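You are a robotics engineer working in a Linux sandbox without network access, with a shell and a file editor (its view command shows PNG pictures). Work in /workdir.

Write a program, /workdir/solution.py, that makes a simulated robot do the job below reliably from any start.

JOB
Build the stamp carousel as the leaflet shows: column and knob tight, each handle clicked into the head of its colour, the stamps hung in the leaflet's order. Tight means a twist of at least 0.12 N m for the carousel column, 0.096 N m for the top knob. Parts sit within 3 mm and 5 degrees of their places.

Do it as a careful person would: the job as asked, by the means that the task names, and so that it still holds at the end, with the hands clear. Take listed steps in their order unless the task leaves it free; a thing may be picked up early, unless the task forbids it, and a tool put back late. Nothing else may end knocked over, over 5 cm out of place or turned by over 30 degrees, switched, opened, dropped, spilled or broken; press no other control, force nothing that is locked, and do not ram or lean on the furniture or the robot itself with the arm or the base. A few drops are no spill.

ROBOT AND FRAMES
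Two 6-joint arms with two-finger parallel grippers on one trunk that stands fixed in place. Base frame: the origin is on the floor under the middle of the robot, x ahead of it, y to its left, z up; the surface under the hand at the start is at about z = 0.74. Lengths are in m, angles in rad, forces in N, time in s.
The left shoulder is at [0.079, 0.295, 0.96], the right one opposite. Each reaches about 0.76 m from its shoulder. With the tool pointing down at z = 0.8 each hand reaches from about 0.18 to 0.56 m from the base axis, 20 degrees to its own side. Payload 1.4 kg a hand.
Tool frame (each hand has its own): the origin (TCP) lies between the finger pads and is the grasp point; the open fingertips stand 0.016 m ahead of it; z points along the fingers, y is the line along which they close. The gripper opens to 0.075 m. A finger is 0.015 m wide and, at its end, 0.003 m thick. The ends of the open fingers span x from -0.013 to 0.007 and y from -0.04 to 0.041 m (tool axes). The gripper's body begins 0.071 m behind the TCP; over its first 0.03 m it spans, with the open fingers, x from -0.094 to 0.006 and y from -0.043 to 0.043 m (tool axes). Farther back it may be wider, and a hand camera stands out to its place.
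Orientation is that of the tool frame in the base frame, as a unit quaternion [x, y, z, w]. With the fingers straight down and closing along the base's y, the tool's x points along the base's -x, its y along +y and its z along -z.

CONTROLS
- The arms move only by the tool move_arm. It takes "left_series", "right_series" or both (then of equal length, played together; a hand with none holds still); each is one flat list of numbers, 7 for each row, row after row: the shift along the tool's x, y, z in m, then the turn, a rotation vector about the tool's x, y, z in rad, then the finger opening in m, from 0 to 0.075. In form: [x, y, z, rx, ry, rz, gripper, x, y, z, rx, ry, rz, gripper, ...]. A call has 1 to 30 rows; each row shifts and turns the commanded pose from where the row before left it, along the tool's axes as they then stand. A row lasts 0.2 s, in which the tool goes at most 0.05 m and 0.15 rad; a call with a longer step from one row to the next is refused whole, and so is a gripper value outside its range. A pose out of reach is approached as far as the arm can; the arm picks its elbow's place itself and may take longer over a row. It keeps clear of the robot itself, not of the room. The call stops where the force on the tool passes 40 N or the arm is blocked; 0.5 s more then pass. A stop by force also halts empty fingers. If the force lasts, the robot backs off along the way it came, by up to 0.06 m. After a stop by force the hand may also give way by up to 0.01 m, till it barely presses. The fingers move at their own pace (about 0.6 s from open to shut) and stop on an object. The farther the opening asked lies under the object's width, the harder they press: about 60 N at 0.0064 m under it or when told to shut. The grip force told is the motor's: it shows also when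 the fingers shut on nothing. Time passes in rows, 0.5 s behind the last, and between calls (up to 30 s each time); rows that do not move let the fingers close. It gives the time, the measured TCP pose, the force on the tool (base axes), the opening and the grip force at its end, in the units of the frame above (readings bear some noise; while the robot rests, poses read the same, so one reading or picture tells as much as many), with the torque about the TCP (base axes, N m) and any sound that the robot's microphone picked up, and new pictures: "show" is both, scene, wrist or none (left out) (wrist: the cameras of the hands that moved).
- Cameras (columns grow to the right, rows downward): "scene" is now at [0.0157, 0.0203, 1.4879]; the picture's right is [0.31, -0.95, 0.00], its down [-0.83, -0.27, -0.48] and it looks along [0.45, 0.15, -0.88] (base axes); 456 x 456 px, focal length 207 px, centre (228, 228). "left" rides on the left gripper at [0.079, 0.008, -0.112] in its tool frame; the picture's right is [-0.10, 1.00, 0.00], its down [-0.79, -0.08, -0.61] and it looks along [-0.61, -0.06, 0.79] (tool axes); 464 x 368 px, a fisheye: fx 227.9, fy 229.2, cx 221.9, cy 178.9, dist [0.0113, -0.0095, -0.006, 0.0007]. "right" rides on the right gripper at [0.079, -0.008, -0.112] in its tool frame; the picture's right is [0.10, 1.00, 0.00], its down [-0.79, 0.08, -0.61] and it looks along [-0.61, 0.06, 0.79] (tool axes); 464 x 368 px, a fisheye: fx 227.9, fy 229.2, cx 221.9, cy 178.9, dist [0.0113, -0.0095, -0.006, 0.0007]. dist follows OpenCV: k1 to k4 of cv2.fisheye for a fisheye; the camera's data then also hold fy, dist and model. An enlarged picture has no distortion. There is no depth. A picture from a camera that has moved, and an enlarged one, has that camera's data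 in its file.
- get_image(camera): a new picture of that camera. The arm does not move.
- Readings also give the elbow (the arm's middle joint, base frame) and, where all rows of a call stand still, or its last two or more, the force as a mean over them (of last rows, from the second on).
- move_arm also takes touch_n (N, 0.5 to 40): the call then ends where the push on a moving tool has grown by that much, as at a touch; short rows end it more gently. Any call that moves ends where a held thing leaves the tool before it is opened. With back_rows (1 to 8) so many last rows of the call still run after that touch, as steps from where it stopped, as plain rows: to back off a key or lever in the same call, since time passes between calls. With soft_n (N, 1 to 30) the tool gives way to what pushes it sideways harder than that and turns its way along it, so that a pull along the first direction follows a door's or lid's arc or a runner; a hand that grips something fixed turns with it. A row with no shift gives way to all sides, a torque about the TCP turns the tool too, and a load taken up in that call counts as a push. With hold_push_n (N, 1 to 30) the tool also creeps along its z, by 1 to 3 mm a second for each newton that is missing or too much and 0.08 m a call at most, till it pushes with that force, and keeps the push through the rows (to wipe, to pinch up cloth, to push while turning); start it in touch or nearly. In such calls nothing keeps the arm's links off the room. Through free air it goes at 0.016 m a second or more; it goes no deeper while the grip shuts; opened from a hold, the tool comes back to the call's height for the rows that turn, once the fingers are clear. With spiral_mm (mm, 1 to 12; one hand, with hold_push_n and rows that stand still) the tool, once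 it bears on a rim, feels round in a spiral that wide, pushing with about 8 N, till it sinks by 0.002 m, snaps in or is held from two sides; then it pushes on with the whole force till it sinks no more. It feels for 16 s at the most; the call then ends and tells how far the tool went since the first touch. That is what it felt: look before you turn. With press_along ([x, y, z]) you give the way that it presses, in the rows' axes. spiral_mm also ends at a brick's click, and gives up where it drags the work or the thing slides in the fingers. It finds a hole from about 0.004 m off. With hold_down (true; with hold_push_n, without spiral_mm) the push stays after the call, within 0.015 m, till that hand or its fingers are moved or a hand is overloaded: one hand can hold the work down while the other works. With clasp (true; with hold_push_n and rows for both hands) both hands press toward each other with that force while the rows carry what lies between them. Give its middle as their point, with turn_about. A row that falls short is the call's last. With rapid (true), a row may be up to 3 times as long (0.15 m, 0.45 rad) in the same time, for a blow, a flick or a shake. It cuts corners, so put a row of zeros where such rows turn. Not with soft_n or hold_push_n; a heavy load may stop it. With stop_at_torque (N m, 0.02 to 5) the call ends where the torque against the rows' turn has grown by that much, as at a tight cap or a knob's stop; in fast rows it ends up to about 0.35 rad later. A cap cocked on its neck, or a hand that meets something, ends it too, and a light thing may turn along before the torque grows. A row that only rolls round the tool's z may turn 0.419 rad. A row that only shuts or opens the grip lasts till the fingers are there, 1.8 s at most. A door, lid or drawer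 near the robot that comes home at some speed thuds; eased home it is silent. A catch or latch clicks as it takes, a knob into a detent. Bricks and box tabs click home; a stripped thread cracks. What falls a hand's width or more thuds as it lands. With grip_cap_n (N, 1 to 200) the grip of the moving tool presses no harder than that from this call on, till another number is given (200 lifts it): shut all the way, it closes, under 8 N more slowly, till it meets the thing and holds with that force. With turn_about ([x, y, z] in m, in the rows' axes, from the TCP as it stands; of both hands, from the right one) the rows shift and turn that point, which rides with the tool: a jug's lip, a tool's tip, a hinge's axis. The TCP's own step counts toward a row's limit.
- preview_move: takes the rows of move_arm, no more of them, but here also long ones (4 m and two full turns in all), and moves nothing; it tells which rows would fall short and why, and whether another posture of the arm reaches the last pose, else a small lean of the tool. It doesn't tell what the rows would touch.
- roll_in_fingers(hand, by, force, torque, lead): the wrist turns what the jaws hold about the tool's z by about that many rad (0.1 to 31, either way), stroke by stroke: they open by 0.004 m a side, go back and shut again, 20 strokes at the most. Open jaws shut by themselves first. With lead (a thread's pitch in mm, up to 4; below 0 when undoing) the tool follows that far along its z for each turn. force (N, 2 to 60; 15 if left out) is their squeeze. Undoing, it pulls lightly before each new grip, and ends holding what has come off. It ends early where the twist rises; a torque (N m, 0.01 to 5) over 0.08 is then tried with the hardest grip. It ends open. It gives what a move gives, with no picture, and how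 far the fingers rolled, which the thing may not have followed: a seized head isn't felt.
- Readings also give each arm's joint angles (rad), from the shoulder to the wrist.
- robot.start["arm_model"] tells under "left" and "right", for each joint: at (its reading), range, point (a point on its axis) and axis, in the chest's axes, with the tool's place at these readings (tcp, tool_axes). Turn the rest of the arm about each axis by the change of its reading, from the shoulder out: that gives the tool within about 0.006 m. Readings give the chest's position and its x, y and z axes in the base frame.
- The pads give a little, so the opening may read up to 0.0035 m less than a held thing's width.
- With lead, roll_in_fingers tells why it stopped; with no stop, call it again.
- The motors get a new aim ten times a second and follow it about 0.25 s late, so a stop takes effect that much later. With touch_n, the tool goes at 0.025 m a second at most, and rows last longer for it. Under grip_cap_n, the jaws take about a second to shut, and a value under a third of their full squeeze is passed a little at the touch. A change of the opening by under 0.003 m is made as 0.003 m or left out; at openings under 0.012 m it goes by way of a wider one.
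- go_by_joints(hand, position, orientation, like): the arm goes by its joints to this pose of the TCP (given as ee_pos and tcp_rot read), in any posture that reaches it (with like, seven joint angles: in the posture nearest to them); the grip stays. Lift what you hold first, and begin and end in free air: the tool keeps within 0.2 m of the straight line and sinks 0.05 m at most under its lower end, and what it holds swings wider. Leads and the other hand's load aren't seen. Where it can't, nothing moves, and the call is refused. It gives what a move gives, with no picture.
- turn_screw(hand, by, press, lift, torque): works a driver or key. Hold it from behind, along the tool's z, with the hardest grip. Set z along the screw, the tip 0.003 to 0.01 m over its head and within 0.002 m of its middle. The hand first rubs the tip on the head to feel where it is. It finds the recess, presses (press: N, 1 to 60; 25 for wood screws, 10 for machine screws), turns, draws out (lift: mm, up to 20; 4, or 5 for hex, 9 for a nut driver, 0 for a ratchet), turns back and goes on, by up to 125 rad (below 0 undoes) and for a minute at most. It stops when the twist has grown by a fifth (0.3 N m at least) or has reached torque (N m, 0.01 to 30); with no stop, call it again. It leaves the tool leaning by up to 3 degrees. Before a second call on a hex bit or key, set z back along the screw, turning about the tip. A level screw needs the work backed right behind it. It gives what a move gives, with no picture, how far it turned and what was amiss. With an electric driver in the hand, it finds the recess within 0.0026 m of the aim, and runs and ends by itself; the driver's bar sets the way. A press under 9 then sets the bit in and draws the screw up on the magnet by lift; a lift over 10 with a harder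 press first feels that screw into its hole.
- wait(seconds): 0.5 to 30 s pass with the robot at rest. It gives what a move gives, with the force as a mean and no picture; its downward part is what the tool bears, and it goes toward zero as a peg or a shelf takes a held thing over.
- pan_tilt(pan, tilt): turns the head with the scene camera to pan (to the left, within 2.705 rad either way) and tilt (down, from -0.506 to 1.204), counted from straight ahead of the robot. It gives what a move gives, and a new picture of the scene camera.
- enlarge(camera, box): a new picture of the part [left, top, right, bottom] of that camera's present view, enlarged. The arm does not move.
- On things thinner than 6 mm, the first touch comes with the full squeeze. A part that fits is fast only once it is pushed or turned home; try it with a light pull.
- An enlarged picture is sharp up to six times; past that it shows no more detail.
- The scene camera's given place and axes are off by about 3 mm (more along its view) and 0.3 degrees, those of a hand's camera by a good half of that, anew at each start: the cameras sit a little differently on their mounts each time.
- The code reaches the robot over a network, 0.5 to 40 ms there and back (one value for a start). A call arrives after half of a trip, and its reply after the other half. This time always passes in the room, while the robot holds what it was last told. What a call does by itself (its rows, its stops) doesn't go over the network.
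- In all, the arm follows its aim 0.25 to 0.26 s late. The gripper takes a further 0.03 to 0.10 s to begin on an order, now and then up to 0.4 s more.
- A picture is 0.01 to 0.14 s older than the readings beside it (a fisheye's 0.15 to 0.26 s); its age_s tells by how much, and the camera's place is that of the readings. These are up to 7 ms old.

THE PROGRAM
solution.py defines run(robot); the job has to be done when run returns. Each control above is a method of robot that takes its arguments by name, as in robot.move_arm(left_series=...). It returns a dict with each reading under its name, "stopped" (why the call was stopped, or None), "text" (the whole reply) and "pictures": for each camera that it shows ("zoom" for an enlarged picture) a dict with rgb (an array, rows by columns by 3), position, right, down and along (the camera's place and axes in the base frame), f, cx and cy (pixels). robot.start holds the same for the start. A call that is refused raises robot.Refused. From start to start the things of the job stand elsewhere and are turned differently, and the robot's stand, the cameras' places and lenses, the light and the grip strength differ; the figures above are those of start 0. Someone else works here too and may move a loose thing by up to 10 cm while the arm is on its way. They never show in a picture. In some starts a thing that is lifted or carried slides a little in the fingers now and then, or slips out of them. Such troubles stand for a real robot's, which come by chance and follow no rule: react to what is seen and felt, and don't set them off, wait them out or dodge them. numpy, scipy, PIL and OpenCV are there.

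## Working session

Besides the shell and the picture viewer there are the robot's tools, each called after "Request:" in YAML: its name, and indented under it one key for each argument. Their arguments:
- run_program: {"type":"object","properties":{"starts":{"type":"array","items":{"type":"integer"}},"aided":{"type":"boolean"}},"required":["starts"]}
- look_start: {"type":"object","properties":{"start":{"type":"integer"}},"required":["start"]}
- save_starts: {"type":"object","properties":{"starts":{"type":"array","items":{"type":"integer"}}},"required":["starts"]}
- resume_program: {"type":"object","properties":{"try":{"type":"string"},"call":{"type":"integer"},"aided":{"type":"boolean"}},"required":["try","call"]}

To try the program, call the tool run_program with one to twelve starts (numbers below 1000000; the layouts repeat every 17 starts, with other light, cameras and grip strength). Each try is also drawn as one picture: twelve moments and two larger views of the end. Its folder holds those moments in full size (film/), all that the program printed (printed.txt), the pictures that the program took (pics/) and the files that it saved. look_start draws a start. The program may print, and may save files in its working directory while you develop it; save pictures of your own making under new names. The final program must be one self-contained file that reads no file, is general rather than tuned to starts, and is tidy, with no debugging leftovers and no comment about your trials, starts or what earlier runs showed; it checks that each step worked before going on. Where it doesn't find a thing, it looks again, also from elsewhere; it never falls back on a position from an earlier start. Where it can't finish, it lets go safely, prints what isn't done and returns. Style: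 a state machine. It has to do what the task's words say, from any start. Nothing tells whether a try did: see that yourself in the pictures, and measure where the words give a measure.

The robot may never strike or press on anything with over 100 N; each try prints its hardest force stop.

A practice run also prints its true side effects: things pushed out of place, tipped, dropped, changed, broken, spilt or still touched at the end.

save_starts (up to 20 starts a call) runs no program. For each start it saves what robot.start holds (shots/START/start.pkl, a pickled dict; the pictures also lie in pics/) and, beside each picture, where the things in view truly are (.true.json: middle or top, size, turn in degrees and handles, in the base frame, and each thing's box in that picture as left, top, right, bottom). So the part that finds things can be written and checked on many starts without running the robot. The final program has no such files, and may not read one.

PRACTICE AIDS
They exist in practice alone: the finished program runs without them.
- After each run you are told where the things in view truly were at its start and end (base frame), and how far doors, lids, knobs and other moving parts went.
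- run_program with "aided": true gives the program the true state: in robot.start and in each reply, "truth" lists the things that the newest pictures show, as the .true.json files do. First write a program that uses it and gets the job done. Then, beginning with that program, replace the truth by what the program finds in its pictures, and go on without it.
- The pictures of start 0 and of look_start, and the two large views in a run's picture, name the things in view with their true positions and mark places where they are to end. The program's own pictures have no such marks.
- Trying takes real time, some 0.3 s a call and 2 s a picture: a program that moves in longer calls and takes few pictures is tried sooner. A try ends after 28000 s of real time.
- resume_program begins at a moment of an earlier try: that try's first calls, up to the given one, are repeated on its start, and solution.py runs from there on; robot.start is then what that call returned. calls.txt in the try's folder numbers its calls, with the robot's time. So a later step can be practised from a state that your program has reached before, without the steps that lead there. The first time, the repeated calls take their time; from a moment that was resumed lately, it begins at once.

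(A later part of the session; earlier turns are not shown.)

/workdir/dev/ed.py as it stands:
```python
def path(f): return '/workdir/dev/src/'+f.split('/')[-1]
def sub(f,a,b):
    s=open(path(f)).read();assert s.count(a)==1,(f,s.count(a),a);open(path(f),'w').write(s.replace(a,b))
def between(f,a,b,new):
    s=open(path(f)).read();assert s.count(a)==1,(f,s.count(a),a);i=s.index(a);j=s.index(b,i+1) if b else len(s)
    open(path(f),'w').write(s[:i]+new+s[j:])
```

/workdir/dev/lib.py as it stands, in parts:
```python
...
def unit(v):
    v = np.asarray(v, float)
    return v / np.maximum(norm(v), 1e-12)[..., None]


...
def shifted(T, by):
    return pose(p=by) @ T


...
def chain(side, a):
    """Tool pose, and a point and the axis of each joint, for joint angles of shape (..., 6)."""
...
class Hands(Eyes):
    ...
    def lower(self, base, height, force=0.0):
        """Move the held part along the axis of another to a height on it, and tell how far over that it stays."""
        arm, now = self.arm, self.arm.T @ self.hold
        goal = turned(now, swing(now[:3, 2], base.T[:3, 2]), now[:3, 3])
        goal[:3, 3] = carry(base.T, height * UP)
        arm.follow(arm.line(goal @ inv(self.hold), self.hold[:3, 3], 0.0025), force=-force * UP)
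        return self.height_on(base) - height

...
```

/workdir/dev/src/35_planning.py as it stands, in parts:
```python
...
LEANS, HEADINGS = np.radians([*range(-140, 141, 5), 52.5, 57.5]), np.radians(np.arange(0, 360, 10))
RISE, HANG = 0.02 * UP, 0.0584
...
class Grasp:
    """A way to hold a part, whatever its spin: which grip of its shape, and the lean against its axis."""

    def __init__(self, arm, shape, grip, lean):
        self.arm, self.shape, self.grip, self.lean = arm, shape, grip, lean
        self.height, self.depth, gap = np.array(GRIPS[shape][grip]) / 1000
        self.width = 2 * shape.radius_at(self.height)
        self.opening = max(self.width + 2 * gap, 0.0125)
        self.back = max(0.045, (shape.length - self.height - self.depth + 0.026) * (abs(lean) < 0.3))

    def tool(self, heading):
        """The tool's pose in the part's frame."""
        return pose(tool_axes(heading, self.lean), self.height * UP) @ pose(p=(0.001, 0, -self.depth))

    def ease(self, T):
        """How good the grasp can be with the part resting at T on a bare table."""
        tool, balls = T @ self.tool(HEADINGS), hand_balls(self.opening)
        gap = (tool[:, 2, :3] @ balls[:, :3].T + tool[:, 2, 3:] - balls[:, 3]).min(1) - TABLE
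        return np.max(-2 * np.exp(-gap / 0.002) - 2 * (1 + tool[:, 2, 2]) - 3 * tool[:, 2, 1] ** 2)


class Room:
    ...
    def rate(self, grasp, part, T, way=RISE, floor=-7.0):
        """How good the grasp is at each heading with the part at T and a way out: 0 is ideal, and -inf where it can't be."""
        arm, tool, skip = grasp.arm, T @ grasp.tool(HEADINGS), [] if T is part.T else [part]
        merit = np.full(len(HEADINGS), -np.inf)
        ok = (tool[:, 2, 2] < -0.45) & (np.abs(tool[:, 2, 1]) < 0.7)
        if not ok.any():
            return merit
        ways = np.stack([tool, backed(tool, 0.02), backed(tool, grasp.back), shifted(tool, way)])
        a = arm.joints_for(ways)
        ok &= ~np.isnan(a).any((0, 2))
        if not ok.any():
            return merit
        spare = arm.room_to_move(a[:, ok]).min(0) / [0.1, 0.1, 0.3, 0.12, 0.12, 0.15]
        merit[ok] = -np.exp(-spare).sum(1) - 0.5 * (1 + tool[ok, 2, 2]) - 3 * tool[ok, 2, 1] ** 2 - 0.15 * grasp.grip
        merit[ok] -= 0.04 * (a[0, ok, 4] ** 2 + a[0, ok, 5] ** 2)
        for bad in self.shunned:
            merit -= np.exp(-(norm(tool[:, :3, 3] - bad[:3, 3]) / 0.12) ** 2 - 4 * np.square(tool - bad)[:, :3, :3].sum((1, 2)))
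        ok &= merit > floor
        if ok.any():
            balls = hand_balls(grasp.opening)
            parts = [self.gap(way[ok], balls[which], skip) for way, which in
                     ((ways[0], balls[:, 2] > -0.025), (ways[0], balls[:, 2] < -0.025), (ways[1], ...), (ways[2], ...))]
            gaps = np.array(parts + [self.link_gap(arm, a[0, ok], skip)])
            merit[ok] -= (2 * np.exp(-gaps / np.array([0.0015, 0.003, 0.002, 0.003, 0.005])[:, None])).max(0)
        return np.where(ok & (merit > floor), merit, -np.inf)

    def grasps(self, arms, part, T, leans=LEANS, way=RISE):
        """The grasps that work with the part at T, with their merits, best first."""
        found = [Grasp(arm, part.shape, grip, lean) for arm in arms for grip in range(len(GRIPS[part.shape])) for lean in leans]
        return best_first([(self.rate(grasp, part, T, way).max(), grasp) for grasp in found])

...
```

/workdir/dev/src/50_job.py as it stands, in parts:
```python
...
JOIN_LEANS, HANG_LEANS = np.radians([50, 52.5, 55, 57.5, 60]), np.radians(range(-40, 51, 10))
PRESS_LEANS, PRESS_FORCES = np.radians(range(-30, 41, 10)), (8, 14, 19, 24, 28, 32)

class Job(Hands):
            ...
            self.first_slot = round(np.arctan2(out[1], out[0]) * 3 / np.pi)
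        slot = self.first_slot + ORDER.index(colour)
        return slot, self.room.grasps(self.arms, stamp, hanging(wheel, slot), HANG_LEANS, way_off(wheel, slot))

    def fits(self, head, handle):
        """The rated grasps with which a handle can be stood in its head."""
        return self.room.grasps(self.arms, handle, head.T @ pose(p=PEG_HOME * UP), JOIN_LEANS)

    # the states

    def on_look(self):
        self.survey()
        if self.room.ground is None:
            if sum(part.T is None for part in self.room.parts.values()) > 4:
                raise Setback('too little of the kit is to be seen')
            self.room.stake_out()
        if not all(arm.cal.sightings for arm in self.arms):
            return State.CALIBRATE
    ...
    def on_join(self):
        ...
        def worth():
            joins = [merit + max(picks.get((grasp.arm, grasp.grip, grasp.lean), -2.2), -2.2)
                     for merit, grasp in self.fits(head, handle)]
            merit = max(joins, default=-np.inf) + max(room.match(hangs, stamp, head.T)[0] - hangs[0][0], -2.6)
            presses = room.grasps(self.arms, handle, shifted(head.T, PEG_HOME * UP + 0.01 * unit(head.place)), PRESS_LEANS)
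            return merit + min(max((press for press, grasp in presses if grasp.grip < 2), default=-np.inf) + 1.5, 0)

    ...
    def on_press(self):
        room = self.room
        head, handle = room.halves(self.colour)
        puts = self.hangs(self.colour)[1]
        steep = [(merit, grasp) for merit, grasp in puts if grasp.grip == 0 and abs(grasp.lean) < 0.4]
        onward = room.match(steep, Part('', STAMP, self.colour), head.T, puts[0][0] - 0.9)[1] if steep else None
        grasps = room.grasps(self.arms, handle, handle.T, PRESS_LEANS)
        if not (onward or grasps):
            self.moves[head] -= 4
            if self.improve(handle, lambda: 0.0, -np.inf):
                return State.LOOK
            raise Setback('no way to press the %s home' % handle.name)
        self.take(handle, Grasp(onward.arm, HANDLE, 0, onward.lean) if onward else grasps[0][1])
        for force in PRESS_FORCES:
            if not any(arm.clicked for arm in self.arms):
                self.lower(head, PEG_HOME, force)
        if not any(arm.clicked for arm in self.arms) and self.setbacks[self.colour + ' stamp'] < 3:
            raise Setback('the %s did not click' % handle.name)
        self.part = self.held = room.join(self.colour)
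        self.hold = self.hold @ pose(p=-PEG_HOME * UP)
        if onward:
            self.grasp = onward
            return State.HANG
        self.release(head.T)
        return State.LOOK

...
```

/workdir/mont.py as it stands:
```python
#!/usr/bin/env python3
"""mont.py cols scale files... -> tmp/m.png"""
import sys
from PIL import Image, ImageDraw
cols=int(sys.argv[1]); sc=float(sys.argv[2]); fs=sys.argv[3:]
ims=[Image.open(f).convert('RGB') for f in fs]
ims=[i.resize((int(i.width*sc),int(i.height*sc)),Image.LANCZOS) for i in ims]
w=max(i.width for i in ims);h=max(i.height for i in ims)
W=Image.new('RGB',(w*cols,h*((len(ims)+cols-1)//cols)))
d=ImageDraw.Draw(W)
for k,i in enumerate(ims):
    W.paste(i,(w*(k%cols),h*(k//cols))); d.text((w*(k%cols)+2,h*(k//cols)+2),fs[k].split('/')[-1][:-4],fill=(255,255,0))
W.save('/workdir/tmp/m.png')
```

```bash
cd /workdir/dev; python3 - <<'EOF'
from ed import *
sub('35_planning.py','''    """A way to hold a part, whatever its spin: which grip of its shape, and the lean against its axis."""

    def __init__(self, arm, shape, grip, lean):
        self.arm, self.shape, self.grip, self.lean = arm, shape, grip, lean
''','''    """A way to hold a part, whatever its spin: which grip of its shape, the lean against its axis, and the push it must give."""

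    def __init__(self, arm, shape, grip, lean, push=0.0):
        self.arm, self.shape, self.grip, self.lean, self.push = arm, shape, grip, lean, push
''')
sub('35_planning.py','''        for bad in self.shunned:
''','''        if grasp.push:
            tip, points, axes = chain(arm.side, a[0, ok])
            give = np.abs(np.cross(axes, tip[:, None, :3, 3] - points)[..., 2] * grasp.push / STIFFNESS).max(1)
            merit[ok] -= np.interp(give, [0.15, 0.21], [0, 5])
        for bad in self.shunned:
''')
sub('35_planning.py','''leans=LEANS, way=RISE):''','''leans=LEANS, way=RISE, push=0.0):''')
sub('35_planning.py','''Grasp(arm, part.shape, grip, lean) for arm''','''Grasp(arm, part.shape, grip, lean, push) for arm''')
sub('50_job.py','''PRESS_LEANS, PRESS_FORCES = np.radians(range(-30, 41, 10)), (8, 14, 19, 24, 28, 32)''','''PRESS_LEANS, PRESS_FORCES, FIRM_PUSH = np.radians(range(-30, 41, 10)), (8, 14, 19, 24, 28, 32), 24''')
sub('50_job.py','''            presses = room.grasps(self.arms, handle, shifted(head.T, PEG_HOME * UP + 0.01 * unit(head.place)), PRESS_LEANS)
''','''            presses = self.presses(handle, shifted(head.T, PEG_HOME * UP + 0.01 * unit(head.place)))
''')
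sub('50_job.py','''    # the states
''','''    def presses(self, handle, T):
        """The rated grasps with which a handle that stands at T can be pressed down."""
        return self.room.grasps(self.arms, handle, T, PRESS_LEANS, push=FIRM_PUSH)

    # the states
''')
sub('50_job.py','''        grasps = room.grasps(self.arms, handle, handle.T, PRESS_LEANS)
''','''        grasps = self.presses(handle, handle.T)
''')
sub('50_job.py','''Grasp(onward.arm, HANDLE, 0, onward.lean) if''','''Grasp(onward.arm, HANDLE, 0, onward.lean, FIRM_PUSH) if''')
sub('50_job.py','''        for force in PRESS_FORCES:
            if not any(arm.clicked for arm in self.arms):
                self.lower(head, PEG_HOME, force)
''','''        with suppress(Setback):
            for force in PRESS_FORCES:
                if not any(arm.clicked for arm in self.arms):
                    self.lower(head, PEG_HOME, force)
''')
EOF
cd ../runs; for a in "49 480" "56 544"; do set -- $a; echo "## $1"; grep -B12 -A12 -m1 "not in the fingers" 056_start$1/log.txt | grep -v settle| sed 's/  */ /g' | cut -c1-130; done; python3 /workdir/mont.py 4 0.6 056_start49/v/0479_0.jpg 056_start49/v/0480_0.jpg 056_start56/v/0543_0.jpg 056_start56/v/0544_0.jpg
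```

```text
## 49
== [457] LOOK ['red stamp'] robot 956 s, real 1317 s
 [467] sight foot 0.92 [-0. 0. -0. -0.1]
== [467] HANG ['red stamp'] robot 962 s, real 1329 s
 [467] take red stamp left grip 0 lean 40 merit -0.38 at [ 454.7 -182.9 805.2]
 [469] locate(0) 0.93 [-0.2 0.7 0.3 -1.3 -3.3 0.5]
 [469] sight red stamp 0.97 [-0.1 -0.4 -0. -0. ]
 [473] took: opening 25.2 (width 26.0)
 [477] locate(0) 0.82 [ 0.6 -0.7 0.1 -1.8 0.6 1.1]
 [479] locate(0) 0.82 [-0.3 0.4 -0.2 -0.2 1.4 -0.3]
 [479] sight wheel 0.79 [ 0. 0. -0. -0.2]
!! [480] Setback: the red stamp is not in the fingers as it was
== [480] RECOVER ['red stamp'] robot 999 s, real 1381 s
 [481] put red stamp at [587.9 286.4 805.2]
 [483] locate(0) 0.82 [ 0.1 -0.2 -0.6 -5.1 2.1 5.3]
 [483] hold 0.90 [-0.1 0.1 0. 0.1 -0.1 -0.1]
 [488] locate(0) 0.84 [ 0.3 0.3 0.1 -0.2 1.8 1.7]
 [488] sight red stamp 0.93 [ 0.3 -0.6 -0. -0. ]
== [488] LOOK ['red stamp'] robot 1022 s, real 1418 s
 [498] sight foot 0.91 [-0. -0. -0. 0.3]
== [498] HANG ['red stamp'] robot 1028 s, real 1429 s
 [498] take red stamp left grip 0 lean 20 merit -0.27 at [588.1 287.7 805.2]
 [500] locate(0) 0.93 [-0.1 -0.3 -0.3 -2.9 3.3 3.3]
 [500] sight red stamp 0.89 [ 0.8 -0.2 0. -0. ]
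## 56
== [514] LOOK ['red stamp'] robot 1066 s, real 1562 s
 [524] sight foot 0.87 [-0. 0. 0. 0.]
== [524] HANG ['red stamp'] robot 1070 s, real 1571 s
 [524] take red stamp left grip 0 lean 40 merit -0.28 at [ 272.4 -252. 805.2]
 [526] locate(0) 0.89 [ 0.5 -0.6 -0.7 0.2 -1.6 1.6]
 [526] sight red stamp 0.94 [-0.2 -0.1 0. 0. ]
 [537] took: opening 25.3 (width 26.0)
 [541] locate(0) 0.75 [ 0.3 -0.6 0.2 -1.6 -2.4 -0.3]
 [543] locate(0) 0.78 [-0.1 0. -0.1 -0.4 -0.3 -0.1]
 [543] sight wheel 0.75 [-0. 0. -0. -0.9]
!! [544] Setback: the red stamp is not in the fingers as it was
== [544] RECOVER ['red stamp'] robot 1120 s, real 1639 s
 [545] put red stamp at [503. 73.1 805.2]
 [547] locate(0) 0.85 [-0.1 -0.6 0.8 -2.7 -2.1 -0.7]
 [547] hold 0.93 [ 0.3 0. 0. -0.1 0. 0.1]
 [552] locate(0) 0.86 [-0.2 -0.4 0. 0.6 -0.4 0.6]
 [552] sight red stamp 0.94 [ 0.3 0.5 -0. -0. ]
== [552] LOOK ['red stamp'] robot 1144 s, real 1679 s
 [562] sight foot 0.89 [ 0. -0. 0. 1.1]
== [562] HANG ['red stamp'] robot 1150 s, real 1690 s
 [562] take red stamp left grip 0 lean 20 merit -0.18 at [503.4 74.4 805.2]
 [564] locate(0) 0.90 [-0.5 -0. 0.7 -0.1 0.7 0.2]
 [564] sight red stamp 0.83 [ 0.2 0.2 0. -0. ]
```

View /workdir/tmp/m.png

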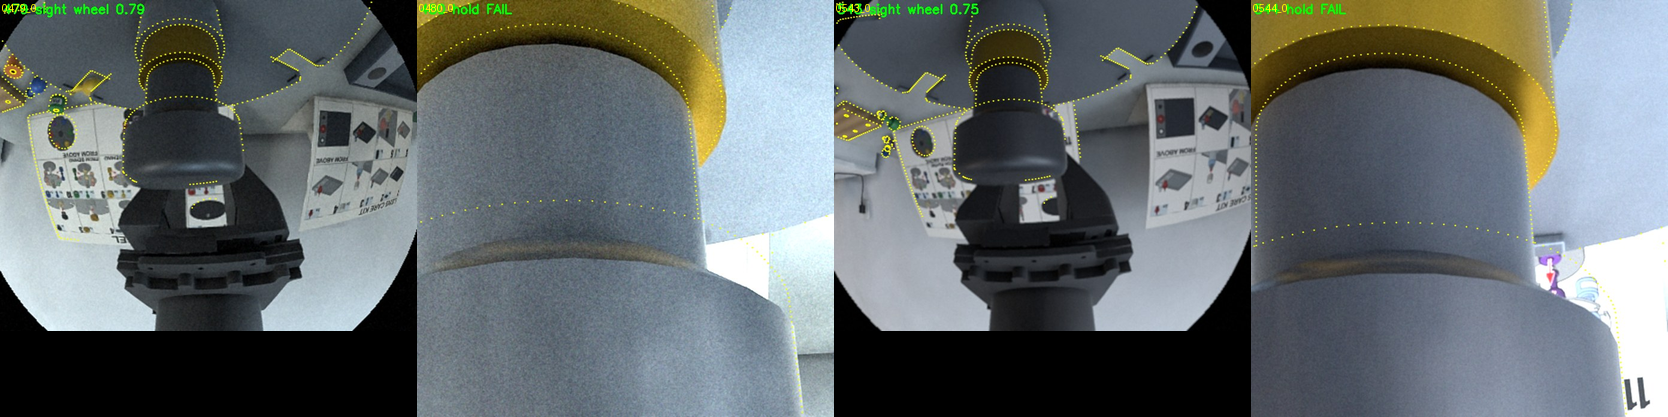

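```bash
cd /workdir/dev; ls; wc -l src/*.py; cat src/35_planning.py
```

```text
__pycache__
build.py
calb.py
cds.py
cex.py
cex2.py
cex3.py
cex4.py
chk.py
colb.py
colb2.py
dbg.py
dbg_old.py
ds.py
dv.py
ed.py
ent.py
exp.py
fake.py
fr.py
hand.py
kin.py
kin0.py
lay.py
lib.py
pl.py
prs.py
rect.py
shapefit.py
shapes.py
src
src_old1
summ.py
t.py
t10.py
t11.py
t12.py
t13.py
t14.py
t15.py
t16.py
t17.py
t18.py
t2.py
t3.py
t4.py
t5.py
t6.py
t7.py
t8.py
t9.py
vis.py
wrapper.txt
   201 src/10_geometry.py
   190 src/15_shapes.py
   254 src/20_vision.py
   194 src/25_finding.py
   236 src/30_arm.py
   280 src/35_planning.py
   174 src/40_eyes.py
   313 src/45_hands.py
   362 src/50_job.py
  2204 total
# ---------------------------------------------------------------- planning

LEANS, HEADINGS = np.radians([*range(-140, 141, 5), 52.5, 57.5]), np.radians(np.arange(0, 360, 10))
RISE, HANG = 0.02 * UP, 0.0584
PLATFORM, NEXT_BENCH = (Slab((200, 1000, 200), []), pose(p=(0.078, 0, 0.675))), Slab((900, 400, 80), [])

# Where a part may be gripped, best first: the height on its axis, how far that point lies ahead of the TCP,
# and the gap beside it for each open finger.
GRIPS = {HEAD: [(13, 8, 5), (19, 12, 4)], COLLAR: [(7, 11.5, 5)], KNOB: [(21, 7, 5), (22, 11, 4)],
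         WHEEL: [(14, 9, 5), (18, 11, 5)], FOOT: [(29, 11, 5)], COLUMN: [(80, 8.5, 5), (60, 8.5, 4), (40, 9.5, 3.5)],
         HANDLE: [(51.5, 8, 5), (52, 11, 3.5), (27, 10, 5), (27, 12.5, 2.5)], STAMP: [(66, 9, 5), (66, 11, 3.5), (41, 10, 4)]}


@cache
def hand_balls(opening):
    """Balls (x, y, z, radius) that stand for the hand, in the tool frame; those farther back are padded more."""
    balls = [(x, y, -0.083, 0.012) for x in np.linspace(-0.082, -0.006, 4) for y in (-0.033, 0, 0.033)]
    balls += [(-0.044, 0, -0.125, 0.04), (-0.044, 0, -0.175, 0.04), (0.04, 0, -0.125, 0.014), (-0.08, 0, -0.108, 0.02)]
    balls += [(0.088 + x, y, -0.124 + z, 0.008) for y in (-0.015, 0, 0.015)
              for x, z in ((0.0015, 0.01), (0.01, -0.0015), (-0.0015, -0.01), (-0.01, 0.0015))]
    for z in np.array([15, 12, 8.5, 4.5, 0, -6, -13, -21, -30, -40, -50, -60]) / 1000:
        x0, x1, y0, y1 = (np.interp(-z, -FINGER[:, 0], column) for column in FINGER.T[1:])
        r = (y1 - y0) / 2
        balls += [(x, s * (opening / 2 + y0 + r), z, r) for s in (1, -1) for x in np.linspace(x0 - r, x1 + r, 5)]
    balls = np.array(balls)
    balls[:, 3] += 0.035 * np.maximum(-balls[:, 2] - 0.01, 0)
    return balls


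def skin_balls(shape, T=np.eye(4)):
    P = carry(T, shape.skin)
    return np.c_[P, np.zeros(len(P))]


def backed(T, by):
    return T @ pose(p=-by * UP)


def seated(T, base, height):
    """The pose, on the axis of the frame base and at a height on it, that is turned about that axis as T is."""
    x = T[:3, 0] @ base[:3, :3]
    return base @ pose(rot(UP * np.arctan2(x[1], x[0])), height * UP)


def hanging(wheel, slot, out=HANG, up=0.0):
    """The pose of a stamp at a slot of the wheel, so far from its middle and so far over its rest."""
    return wheel.T @ pose(rot(UP * slot * np.pi / 3)) @ pose(p=(out, 0, Wheel.THICK - 0.0537 + up))


def way_off(wheel, slot):
    return (hanging(wheel, slot, 0.1, 0.011) - hanging(wheel, slot))[:3, 3]


class Grasp:
    """A way to hold a part, whatever its spin: which grip of its shape, the lean against its axis, and the push it must give."""

    def __init__(self, arm, shape, grip, lean, push=0.0):
        self.arm, self.shape, self.grip, self.lean, self.push = arm, shape, grip, lean, push
        self.height, self.depth, gap = np.array(GRIPS[shape][grip]) / 1000
        self.width = 2 * shape.radius_at(self.height)
        self.opening = max(self.width + 2 * gap, 0.0125)
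        self.back = max(0.045, (shape.length - self.height - self.depth + 0.026) * (abs(lean) < 0.3))

    def tool(self, heading):
        """The tool's pose in the part's frame."""
        return pose(tool_axes(heading, self.lean), self.height * UP) @ pose(p=(0.001, 0, -self.depth))

    def ease(self, T):
        """How good the grasp can be with the part resting at T on a bare table."""
        tool, balls = T @ self.tool(HEADINGS), hand_balls(self.opening)
        gap = (tool[:, 2, :3] @ balls[:, :3].T + tool[:, 2, 3:] - balls[:, 3]).min(1) - TABLE
        return np.max(-2 * np.exp(-gap / 0.002) - 2 * (1 + tool[:, 2, 2]) - 3 * tool[:, 2, 1] ** 2)


class Room:
    """What is known of the table, and which moves are free on it. Tool poses at which a step went wrong are shunned."""

    def __init__(self):
        parts = [Part('leaflet', LEAFLET, 'paper'), Part('block', BLOCK, 'wood'), Part('foot', FOOT, 'black'),
                 Part('wheel', WHEEL, 'grey'), *(Part(colour + ' head', HEAD, colour) for colour in ORDER),
                 *(Part(colour + ' handle', HANDLE, colour) for colour in ORDER), Part('collar', COLLAR, 'brass'),
                 Part('knob', KNOB, 'black'), Part('column', COLUMN, 'steel')]
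        self.parts = {part.name: part for part in parts}
        self.fences, self.ground, self.shunned = [PLATFORM], None, []

    def __getitem__(self, name):
        return self.parts[name]

    def halves(self, colour):
        return self[colour + ' head'], self[colour + ' handle']

    def join(self, colour):
        """Make one part of a head and the handle that is clicked into it."""
        stamp = Part(colour + ' stamp', STAMP, colour, self.parts.pop(colour + ' head').T)
        del self.parts[colour + ' handle']
        self.parts[stamp.name] = stamp
        return stamp

    def group(self, part):
        """The parts that move as one with this one."""
        return [other for other in self.parts.values() if other is part or other.built and part.built]

    def loose(self):
        return [part for part in self.parts.values() if part.shape in GRIPS and not part.built]

    def hung(self):
        return [part for part in self.parts.values() if part.shape is STAMP and part.built]

    def missing(self):
        return [part for part in self.parts.values() if part.T is None]

    def items(self, skip=()):
        return [part.item for part in self.parts.values() if part.T is not None and part not in skip]

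    def stake_out(self):
        """Take the ground that the parts lie on as safe table, and fence off the work beside it."""
        places = np.array([part.place[:2] for part in self.parts.values() if part.T is not None and part.shape is not LEAFLET])
        self.ground = np.array([places.min(0), places.max(0) + [0, 0.06]])
        self.fences = [PLATFORM, (NEXT_BENCH, pose(p=(0.5, self.ground[1, 1] + 0.245, TABLE)))]

    @contextmanager
    def fenced(self, item):
        """Plan as if one more thing stood on the table."""
        self.fences.append(item)
        yield
        self.fences.pop()

    def inland(self, P):
        """How far points lie inside the safe ground."""
        return np.minimum(P[..., :2] - self.ground[0], self.ground[1] - P[..., :2]).min(-1)

    def grid(self):
        return np.stack(np.meshgrid(*(np.arange(low, high, 0.01) for low, high in self.ground.T), [0]), -1).reshape(-1, 3)

    @staticmethod
    def space(P, items, heights=(0.01, 0.025, 0.12)):
        """How far the items are from an upright line through each point."""
        return np.min([shape.distance(carry(inv(T), P + (TABLE + z) * UP)) for shape, T in items for z in heights], 0)

    def spots(self, part, allowed, count=50):
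        """Points of the table with the most room round them, and how much room each has."""
        P = self.grid()
        room = np.minimum(np.minimum(self.inland(P) + 0.01, 0.1), self.space(P, self.items([part]) + self.fences)) * allowed(P)
        found, merit = [], np.where(room > 0.03, room - 0.05 * P[:, 0], -np.inf)
        while len(found) < count and merit.max() > -np.inf:
            k = merit.argmax()
            found.append((P[k], room[k]))
            merit[norm(P - P[k]) < 0.032] = -np.inf
        return found

    def places(self, part, tilt, worth, allowed):
        """Free poses for a part on the table, best first; worth() rates the part where it is supposed to be."""
        here, start, found = part.T, part.place, []
        for spot, free in self.spots(part, allowed):
            cost = 0.5 * np.exp((0.035 - free) / 0.015) + 0.3 * norm(flat(spot - start))
            for yaw in np.arange(12 if tilt else 1) * np.pi / 6:
                T = part.shape.resting(tilt, yaw)
                part.T = T = shifted(T, flat(spot - carry(T, part.shape.middle)))
                if self.gap(T[None], skin_balls(part.shape), [part], None)[0] > 0.012 and self.inland(part.place) > 0.015:
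                    found.append((worth() - cost, T))
        part.T = here
        return best_first(found)

    def gap(self, T, balls, skip=(), floor=TABLE):
        """For each frame, the least gap between its balls and the things, up to 0.03."""
        P = np.swapaxes(T[:, :3, :3] @ balls[:, :3].T + T[:, :3, 3:], 1, 2)
        return self.gap_at(P, np.broadcast_to(balls[:, 3], P.shape[:2]), skip, floor)

    def gap_at(self, P, radius, skip=(), floor=TABLE):
        gap = np.minimum(P[..., 2] - (floor or 0) - radius, 0.03)
        low, high = (P - radius[..., None]).min((0, 1)) - 0.03, (P + radius[..., None]).max((0, 1)) + 0.03
        for shape, T in self.items(skip) + self.fences:
            middle = carry(T, shape.middle)
            if np.all((middle > low - shape.size) & (middle < high + shape.size)):
                near = np.square(P - middle).sum(-1) < np.square(shape.size + radius + 0.03)
                gap[near] = np.minimum(gap[near], shape.distance(carry(inv(T), P[near])) - radius[near])
        return gap.min(-1)

    def link_gap(self, arm, a, skip=()):
        """The least gap between the forearm or the wrist's motor and the things, or between the hand's camera and the shoulder."""
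        T, points, axes = chain(arm.side, a)
        t, out = np.linspace(0, 1, 6)[:, None], np.array([(0.025, 0.01), (0.055, 0.01)])
        P = np.hstack([points[:, 2, None] * t + points[:, 3, None] * (1 - t), points[:, 4, None] + out @ axes[:, 4:]])
        gap = self.gap_at(carry(arm.cal.base, P), np.tile([0.055] * 6 + [0.043] * 2, (len(a), 1)), skip)
        return np.minimum(gap, norm((T @ [0.088, 0, -0.124, 1])[:, :3] - SHOULDER[arm.side] + 0.03 * UP) - 0.115)

    def rate(self, grasp, part, T, way=RISE, floor=-7.0):
        """How good the grasp is at each heading with the part at T and a way out: 0 is ideal, and -inf where it can't be."""
        arm, tool, skip = grasp.arm, T @ grasp.tool(HEADINGS), [] if T is part.T else [part]
        merit = np.full(len(HEADINGS), -np.inf)
        ok = (tool[:, 2, 2] < -0.45) & (np.abs(tool[:, 2, 1]) < 0.7)
        if not ok.any():
            return merit
        ways = np.stack([tool, backed(tool, 0.02), backed(tool, grasp.back), shifted(tool, way)])
        a = arm.joints_for(ways)
        ok &= ~np.isnan(a).any((0, 2))
        if not ok.any():
            return merit
        spare = arm.room_to_move(a[:, ok]).min(0) / [0.1, 0.1, 0.3, 0.12, 0.12, 0.15]
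        merit[ok] = -np.exp(-spare).sum(1) - 0.5 * (1 + tool[ok, 2, 2]) - 3 * tool[ok, 2, 1] ** 2 - 0.15 * grasp.grip
        merit[ok] -= 0.04 * (a[0, ok, 4] ** 2 + a[0, ok, 5] ** 2)
        if grasp.push:
            tip, points, axes = chain(arm.side, a[0, ok])
            give = np.abs(np.cross(axes, tip[:, None, :3, 3] - points)[..., 2] * grasp.push / STIFFNESS).max(1)
            merit[ok] -= np.interp(give, [0.15, 0.21], [0, 5])
        for bad in self.shunned:
            merit -= np.exp(-(norm(tool[:, :3, 3] - bad[:3, 3]) / 0.12) ** 2 - 4 * np.square(tool - bad)[:, :3, :3].sum((1, 2)))
        ok &= merit > floor
        if ok.any():
            balls = hand_balls(grasp.opening)
            parts = [self.gap(way[ok], balls[which], skip) for way, which in
                     ((ways[0], balls[:, 2] > -0.025), (ways[0], balls[:, 2] < -0.025), (ways[1], ...), (ways[2], ...))]
            gaps = np.array(parts + [self.link_gap(arm, a[0, ok], skip)])
            merit[ok] -= (2 * np.exp(-gaps / np.array([0.0015, 0.003, 0.002, 0.003, 0.005])[:, None])).max(0)
        return np.where(ok & (merit > floor), merit, -np.inf)

    def grasps(self, arms, part, T, leans=LEANS, way=RISE, push=0.0):
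        """The grasps that work with the part at T, with their merits, best first."""
        found = [Grasp(arm, part.shape, grip, lean, push) for arm in arms for grip in range(len(GRIPS[part.shape])) for lean in leans]
        return best_first([(self.rate(grasp, part, T, way).max(), grasp) for grasp in found])

    def match(self, grasps, part, T, least=-np.inf):
        """The best of these rated grasps that also works with the part at T, and its merit there and here."""
        best = least, None
        for merit, grasp in grasps:
            if merit - 0.4 > best[0]:
                best = max(best, (merit + self.rate(grasp, part, T).max(), grasp), key=lambda entry: entry[0])
        return best

    def route(self, arm, goal, opening, load=(), skip=()):
        """Corners of a way to the joint angles goal on which the hand and its load stay clear of everything."""
        def raised(a):
            T = arm.pose_at(a)
            inward = unit(flat(SHOULDER[arm.side] - T[:3, 3]))
            tried = arm.joints_for(np.array([shifted(T, up * UP + pull * inward) for up in (0.025, 0.05, 0.09, 0.14, 0.2)
                                             for pull in (0, 0.4 * up, 0.8 * up + 0.02)]), 0.02).reshape(5, 3, 6)
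            return [a] + [next(b for b in row if not np.isnan(b).any()) for row in tried if not np.isnan(row).all()]

        def halfway(a, b):
            A, M, B = arm.pose_at(np.array([a, (a + b) / 2, b]))
            aside = unit(np.cross(B[:3, 3] - A[:3, 3], UP))
            tried = [*arm.joints_for(np.array([shifted(M, by * aside) for by in (-0.16, -0.08, 0.08, 0.16)]), 0.02),
                     *((a + b) / 2 + np.outer([0, 0.12, 0.3, 0.6], [0, -1, 0.6, 0.4, 0, 0]))]
            return [m for m in tried if not np.isnan(m).any()]

        def improve(best, routes):
            t = np.linspace(0, 1, 9)[1:, None]
            paths = np.array([np.concatenate([r[:1]] + [a + t * (b - a) for a, b in zip(r, r[1:])]) for r in routes])
            tools = arm.pose_at(paths)
            steps = norm(np.diff(tools[..., :3, 3], axis=1)) + 0.1 * norm(np.diff(paths, axis=1)) + 1e-9
            runs = np.cumsum(np.pad(steps, [(0, 0), (1, 0)]), 1)
            costs = runs[:, -1] + 99 * (arm.room_to_move(paths[:, 1:-1]).min((1, 2)) < -0.01)
            if len(load):
                costs += 2 * np.maximum(tools[..., 2, 3].max(1) - tools[:, [0, -1], 2, 3].max(1), 0)
            for k in np.argsort(costs):
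                if costs[k] > best[0]:
                    break
                along = np.linspace(0, runs[k, -1], int(runs[k, -1] / 0.012) + 2)
                path = np.stack([np.interp(along, runs[k], q) for q in paths[k].T], 1)
                tool = arm.pose_at(path)
                gap = np.minimum(self.gap(tool, balls, skip, TABLE + 0.01), self.link_gap(arm, path, skip))
                need = np.minimum(0.027, np.minimum(gap[0] + 0.3 * along, gap[-1] + 0.3 * along[::-1]) - 0.001)
                lacks = np.maximum(need - gap, 0) / (np.maximum(need, 0) + 0.003)
                lack = lacks.max()
                cost = costs[k] + 2 * lack + 6 * lack ** 2 + 30 * np.square(lacks).sum() * along[1]
                if len(load):
                    cost += 5 * np.maximum(0.02 - self.inland(tool[:, :3, 3]), 0).sum() * along[1] / 0.03
                best = min(best, (cost, lack, routes[k]), key=lambda entry: entry[0])
            return best

        start, random = arm.a, np.random.default_rng(0)
        balls = np.vstack([hand_balls(round(opening, 3)), *load])
        best = improve((np.inf,), [np.array([start, a, m, b, goal]) for a in raised(start) for b in raised(goal) for m in halfway(a, b)])
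        for tries, spread in enumerate((0.1, 0.3, 0.04) * 15):
            if best[1] > (0.15 if tries < 15 else 0.35):
                bends = random.normal(0, spread, (30, 5, 6)) * (random.random((30, 5, 1)) < 0.5) * [0.7, 0.7, 1, 1, 1, 2]
                best = improve(best, best[2] + bends * np.array([0, 1, 1, 1, 0])[:, None])
        if best[1] > 0.6:
            raise Setback('no free way for the %s arm' % arm.side)
        return best[2][1:]
```

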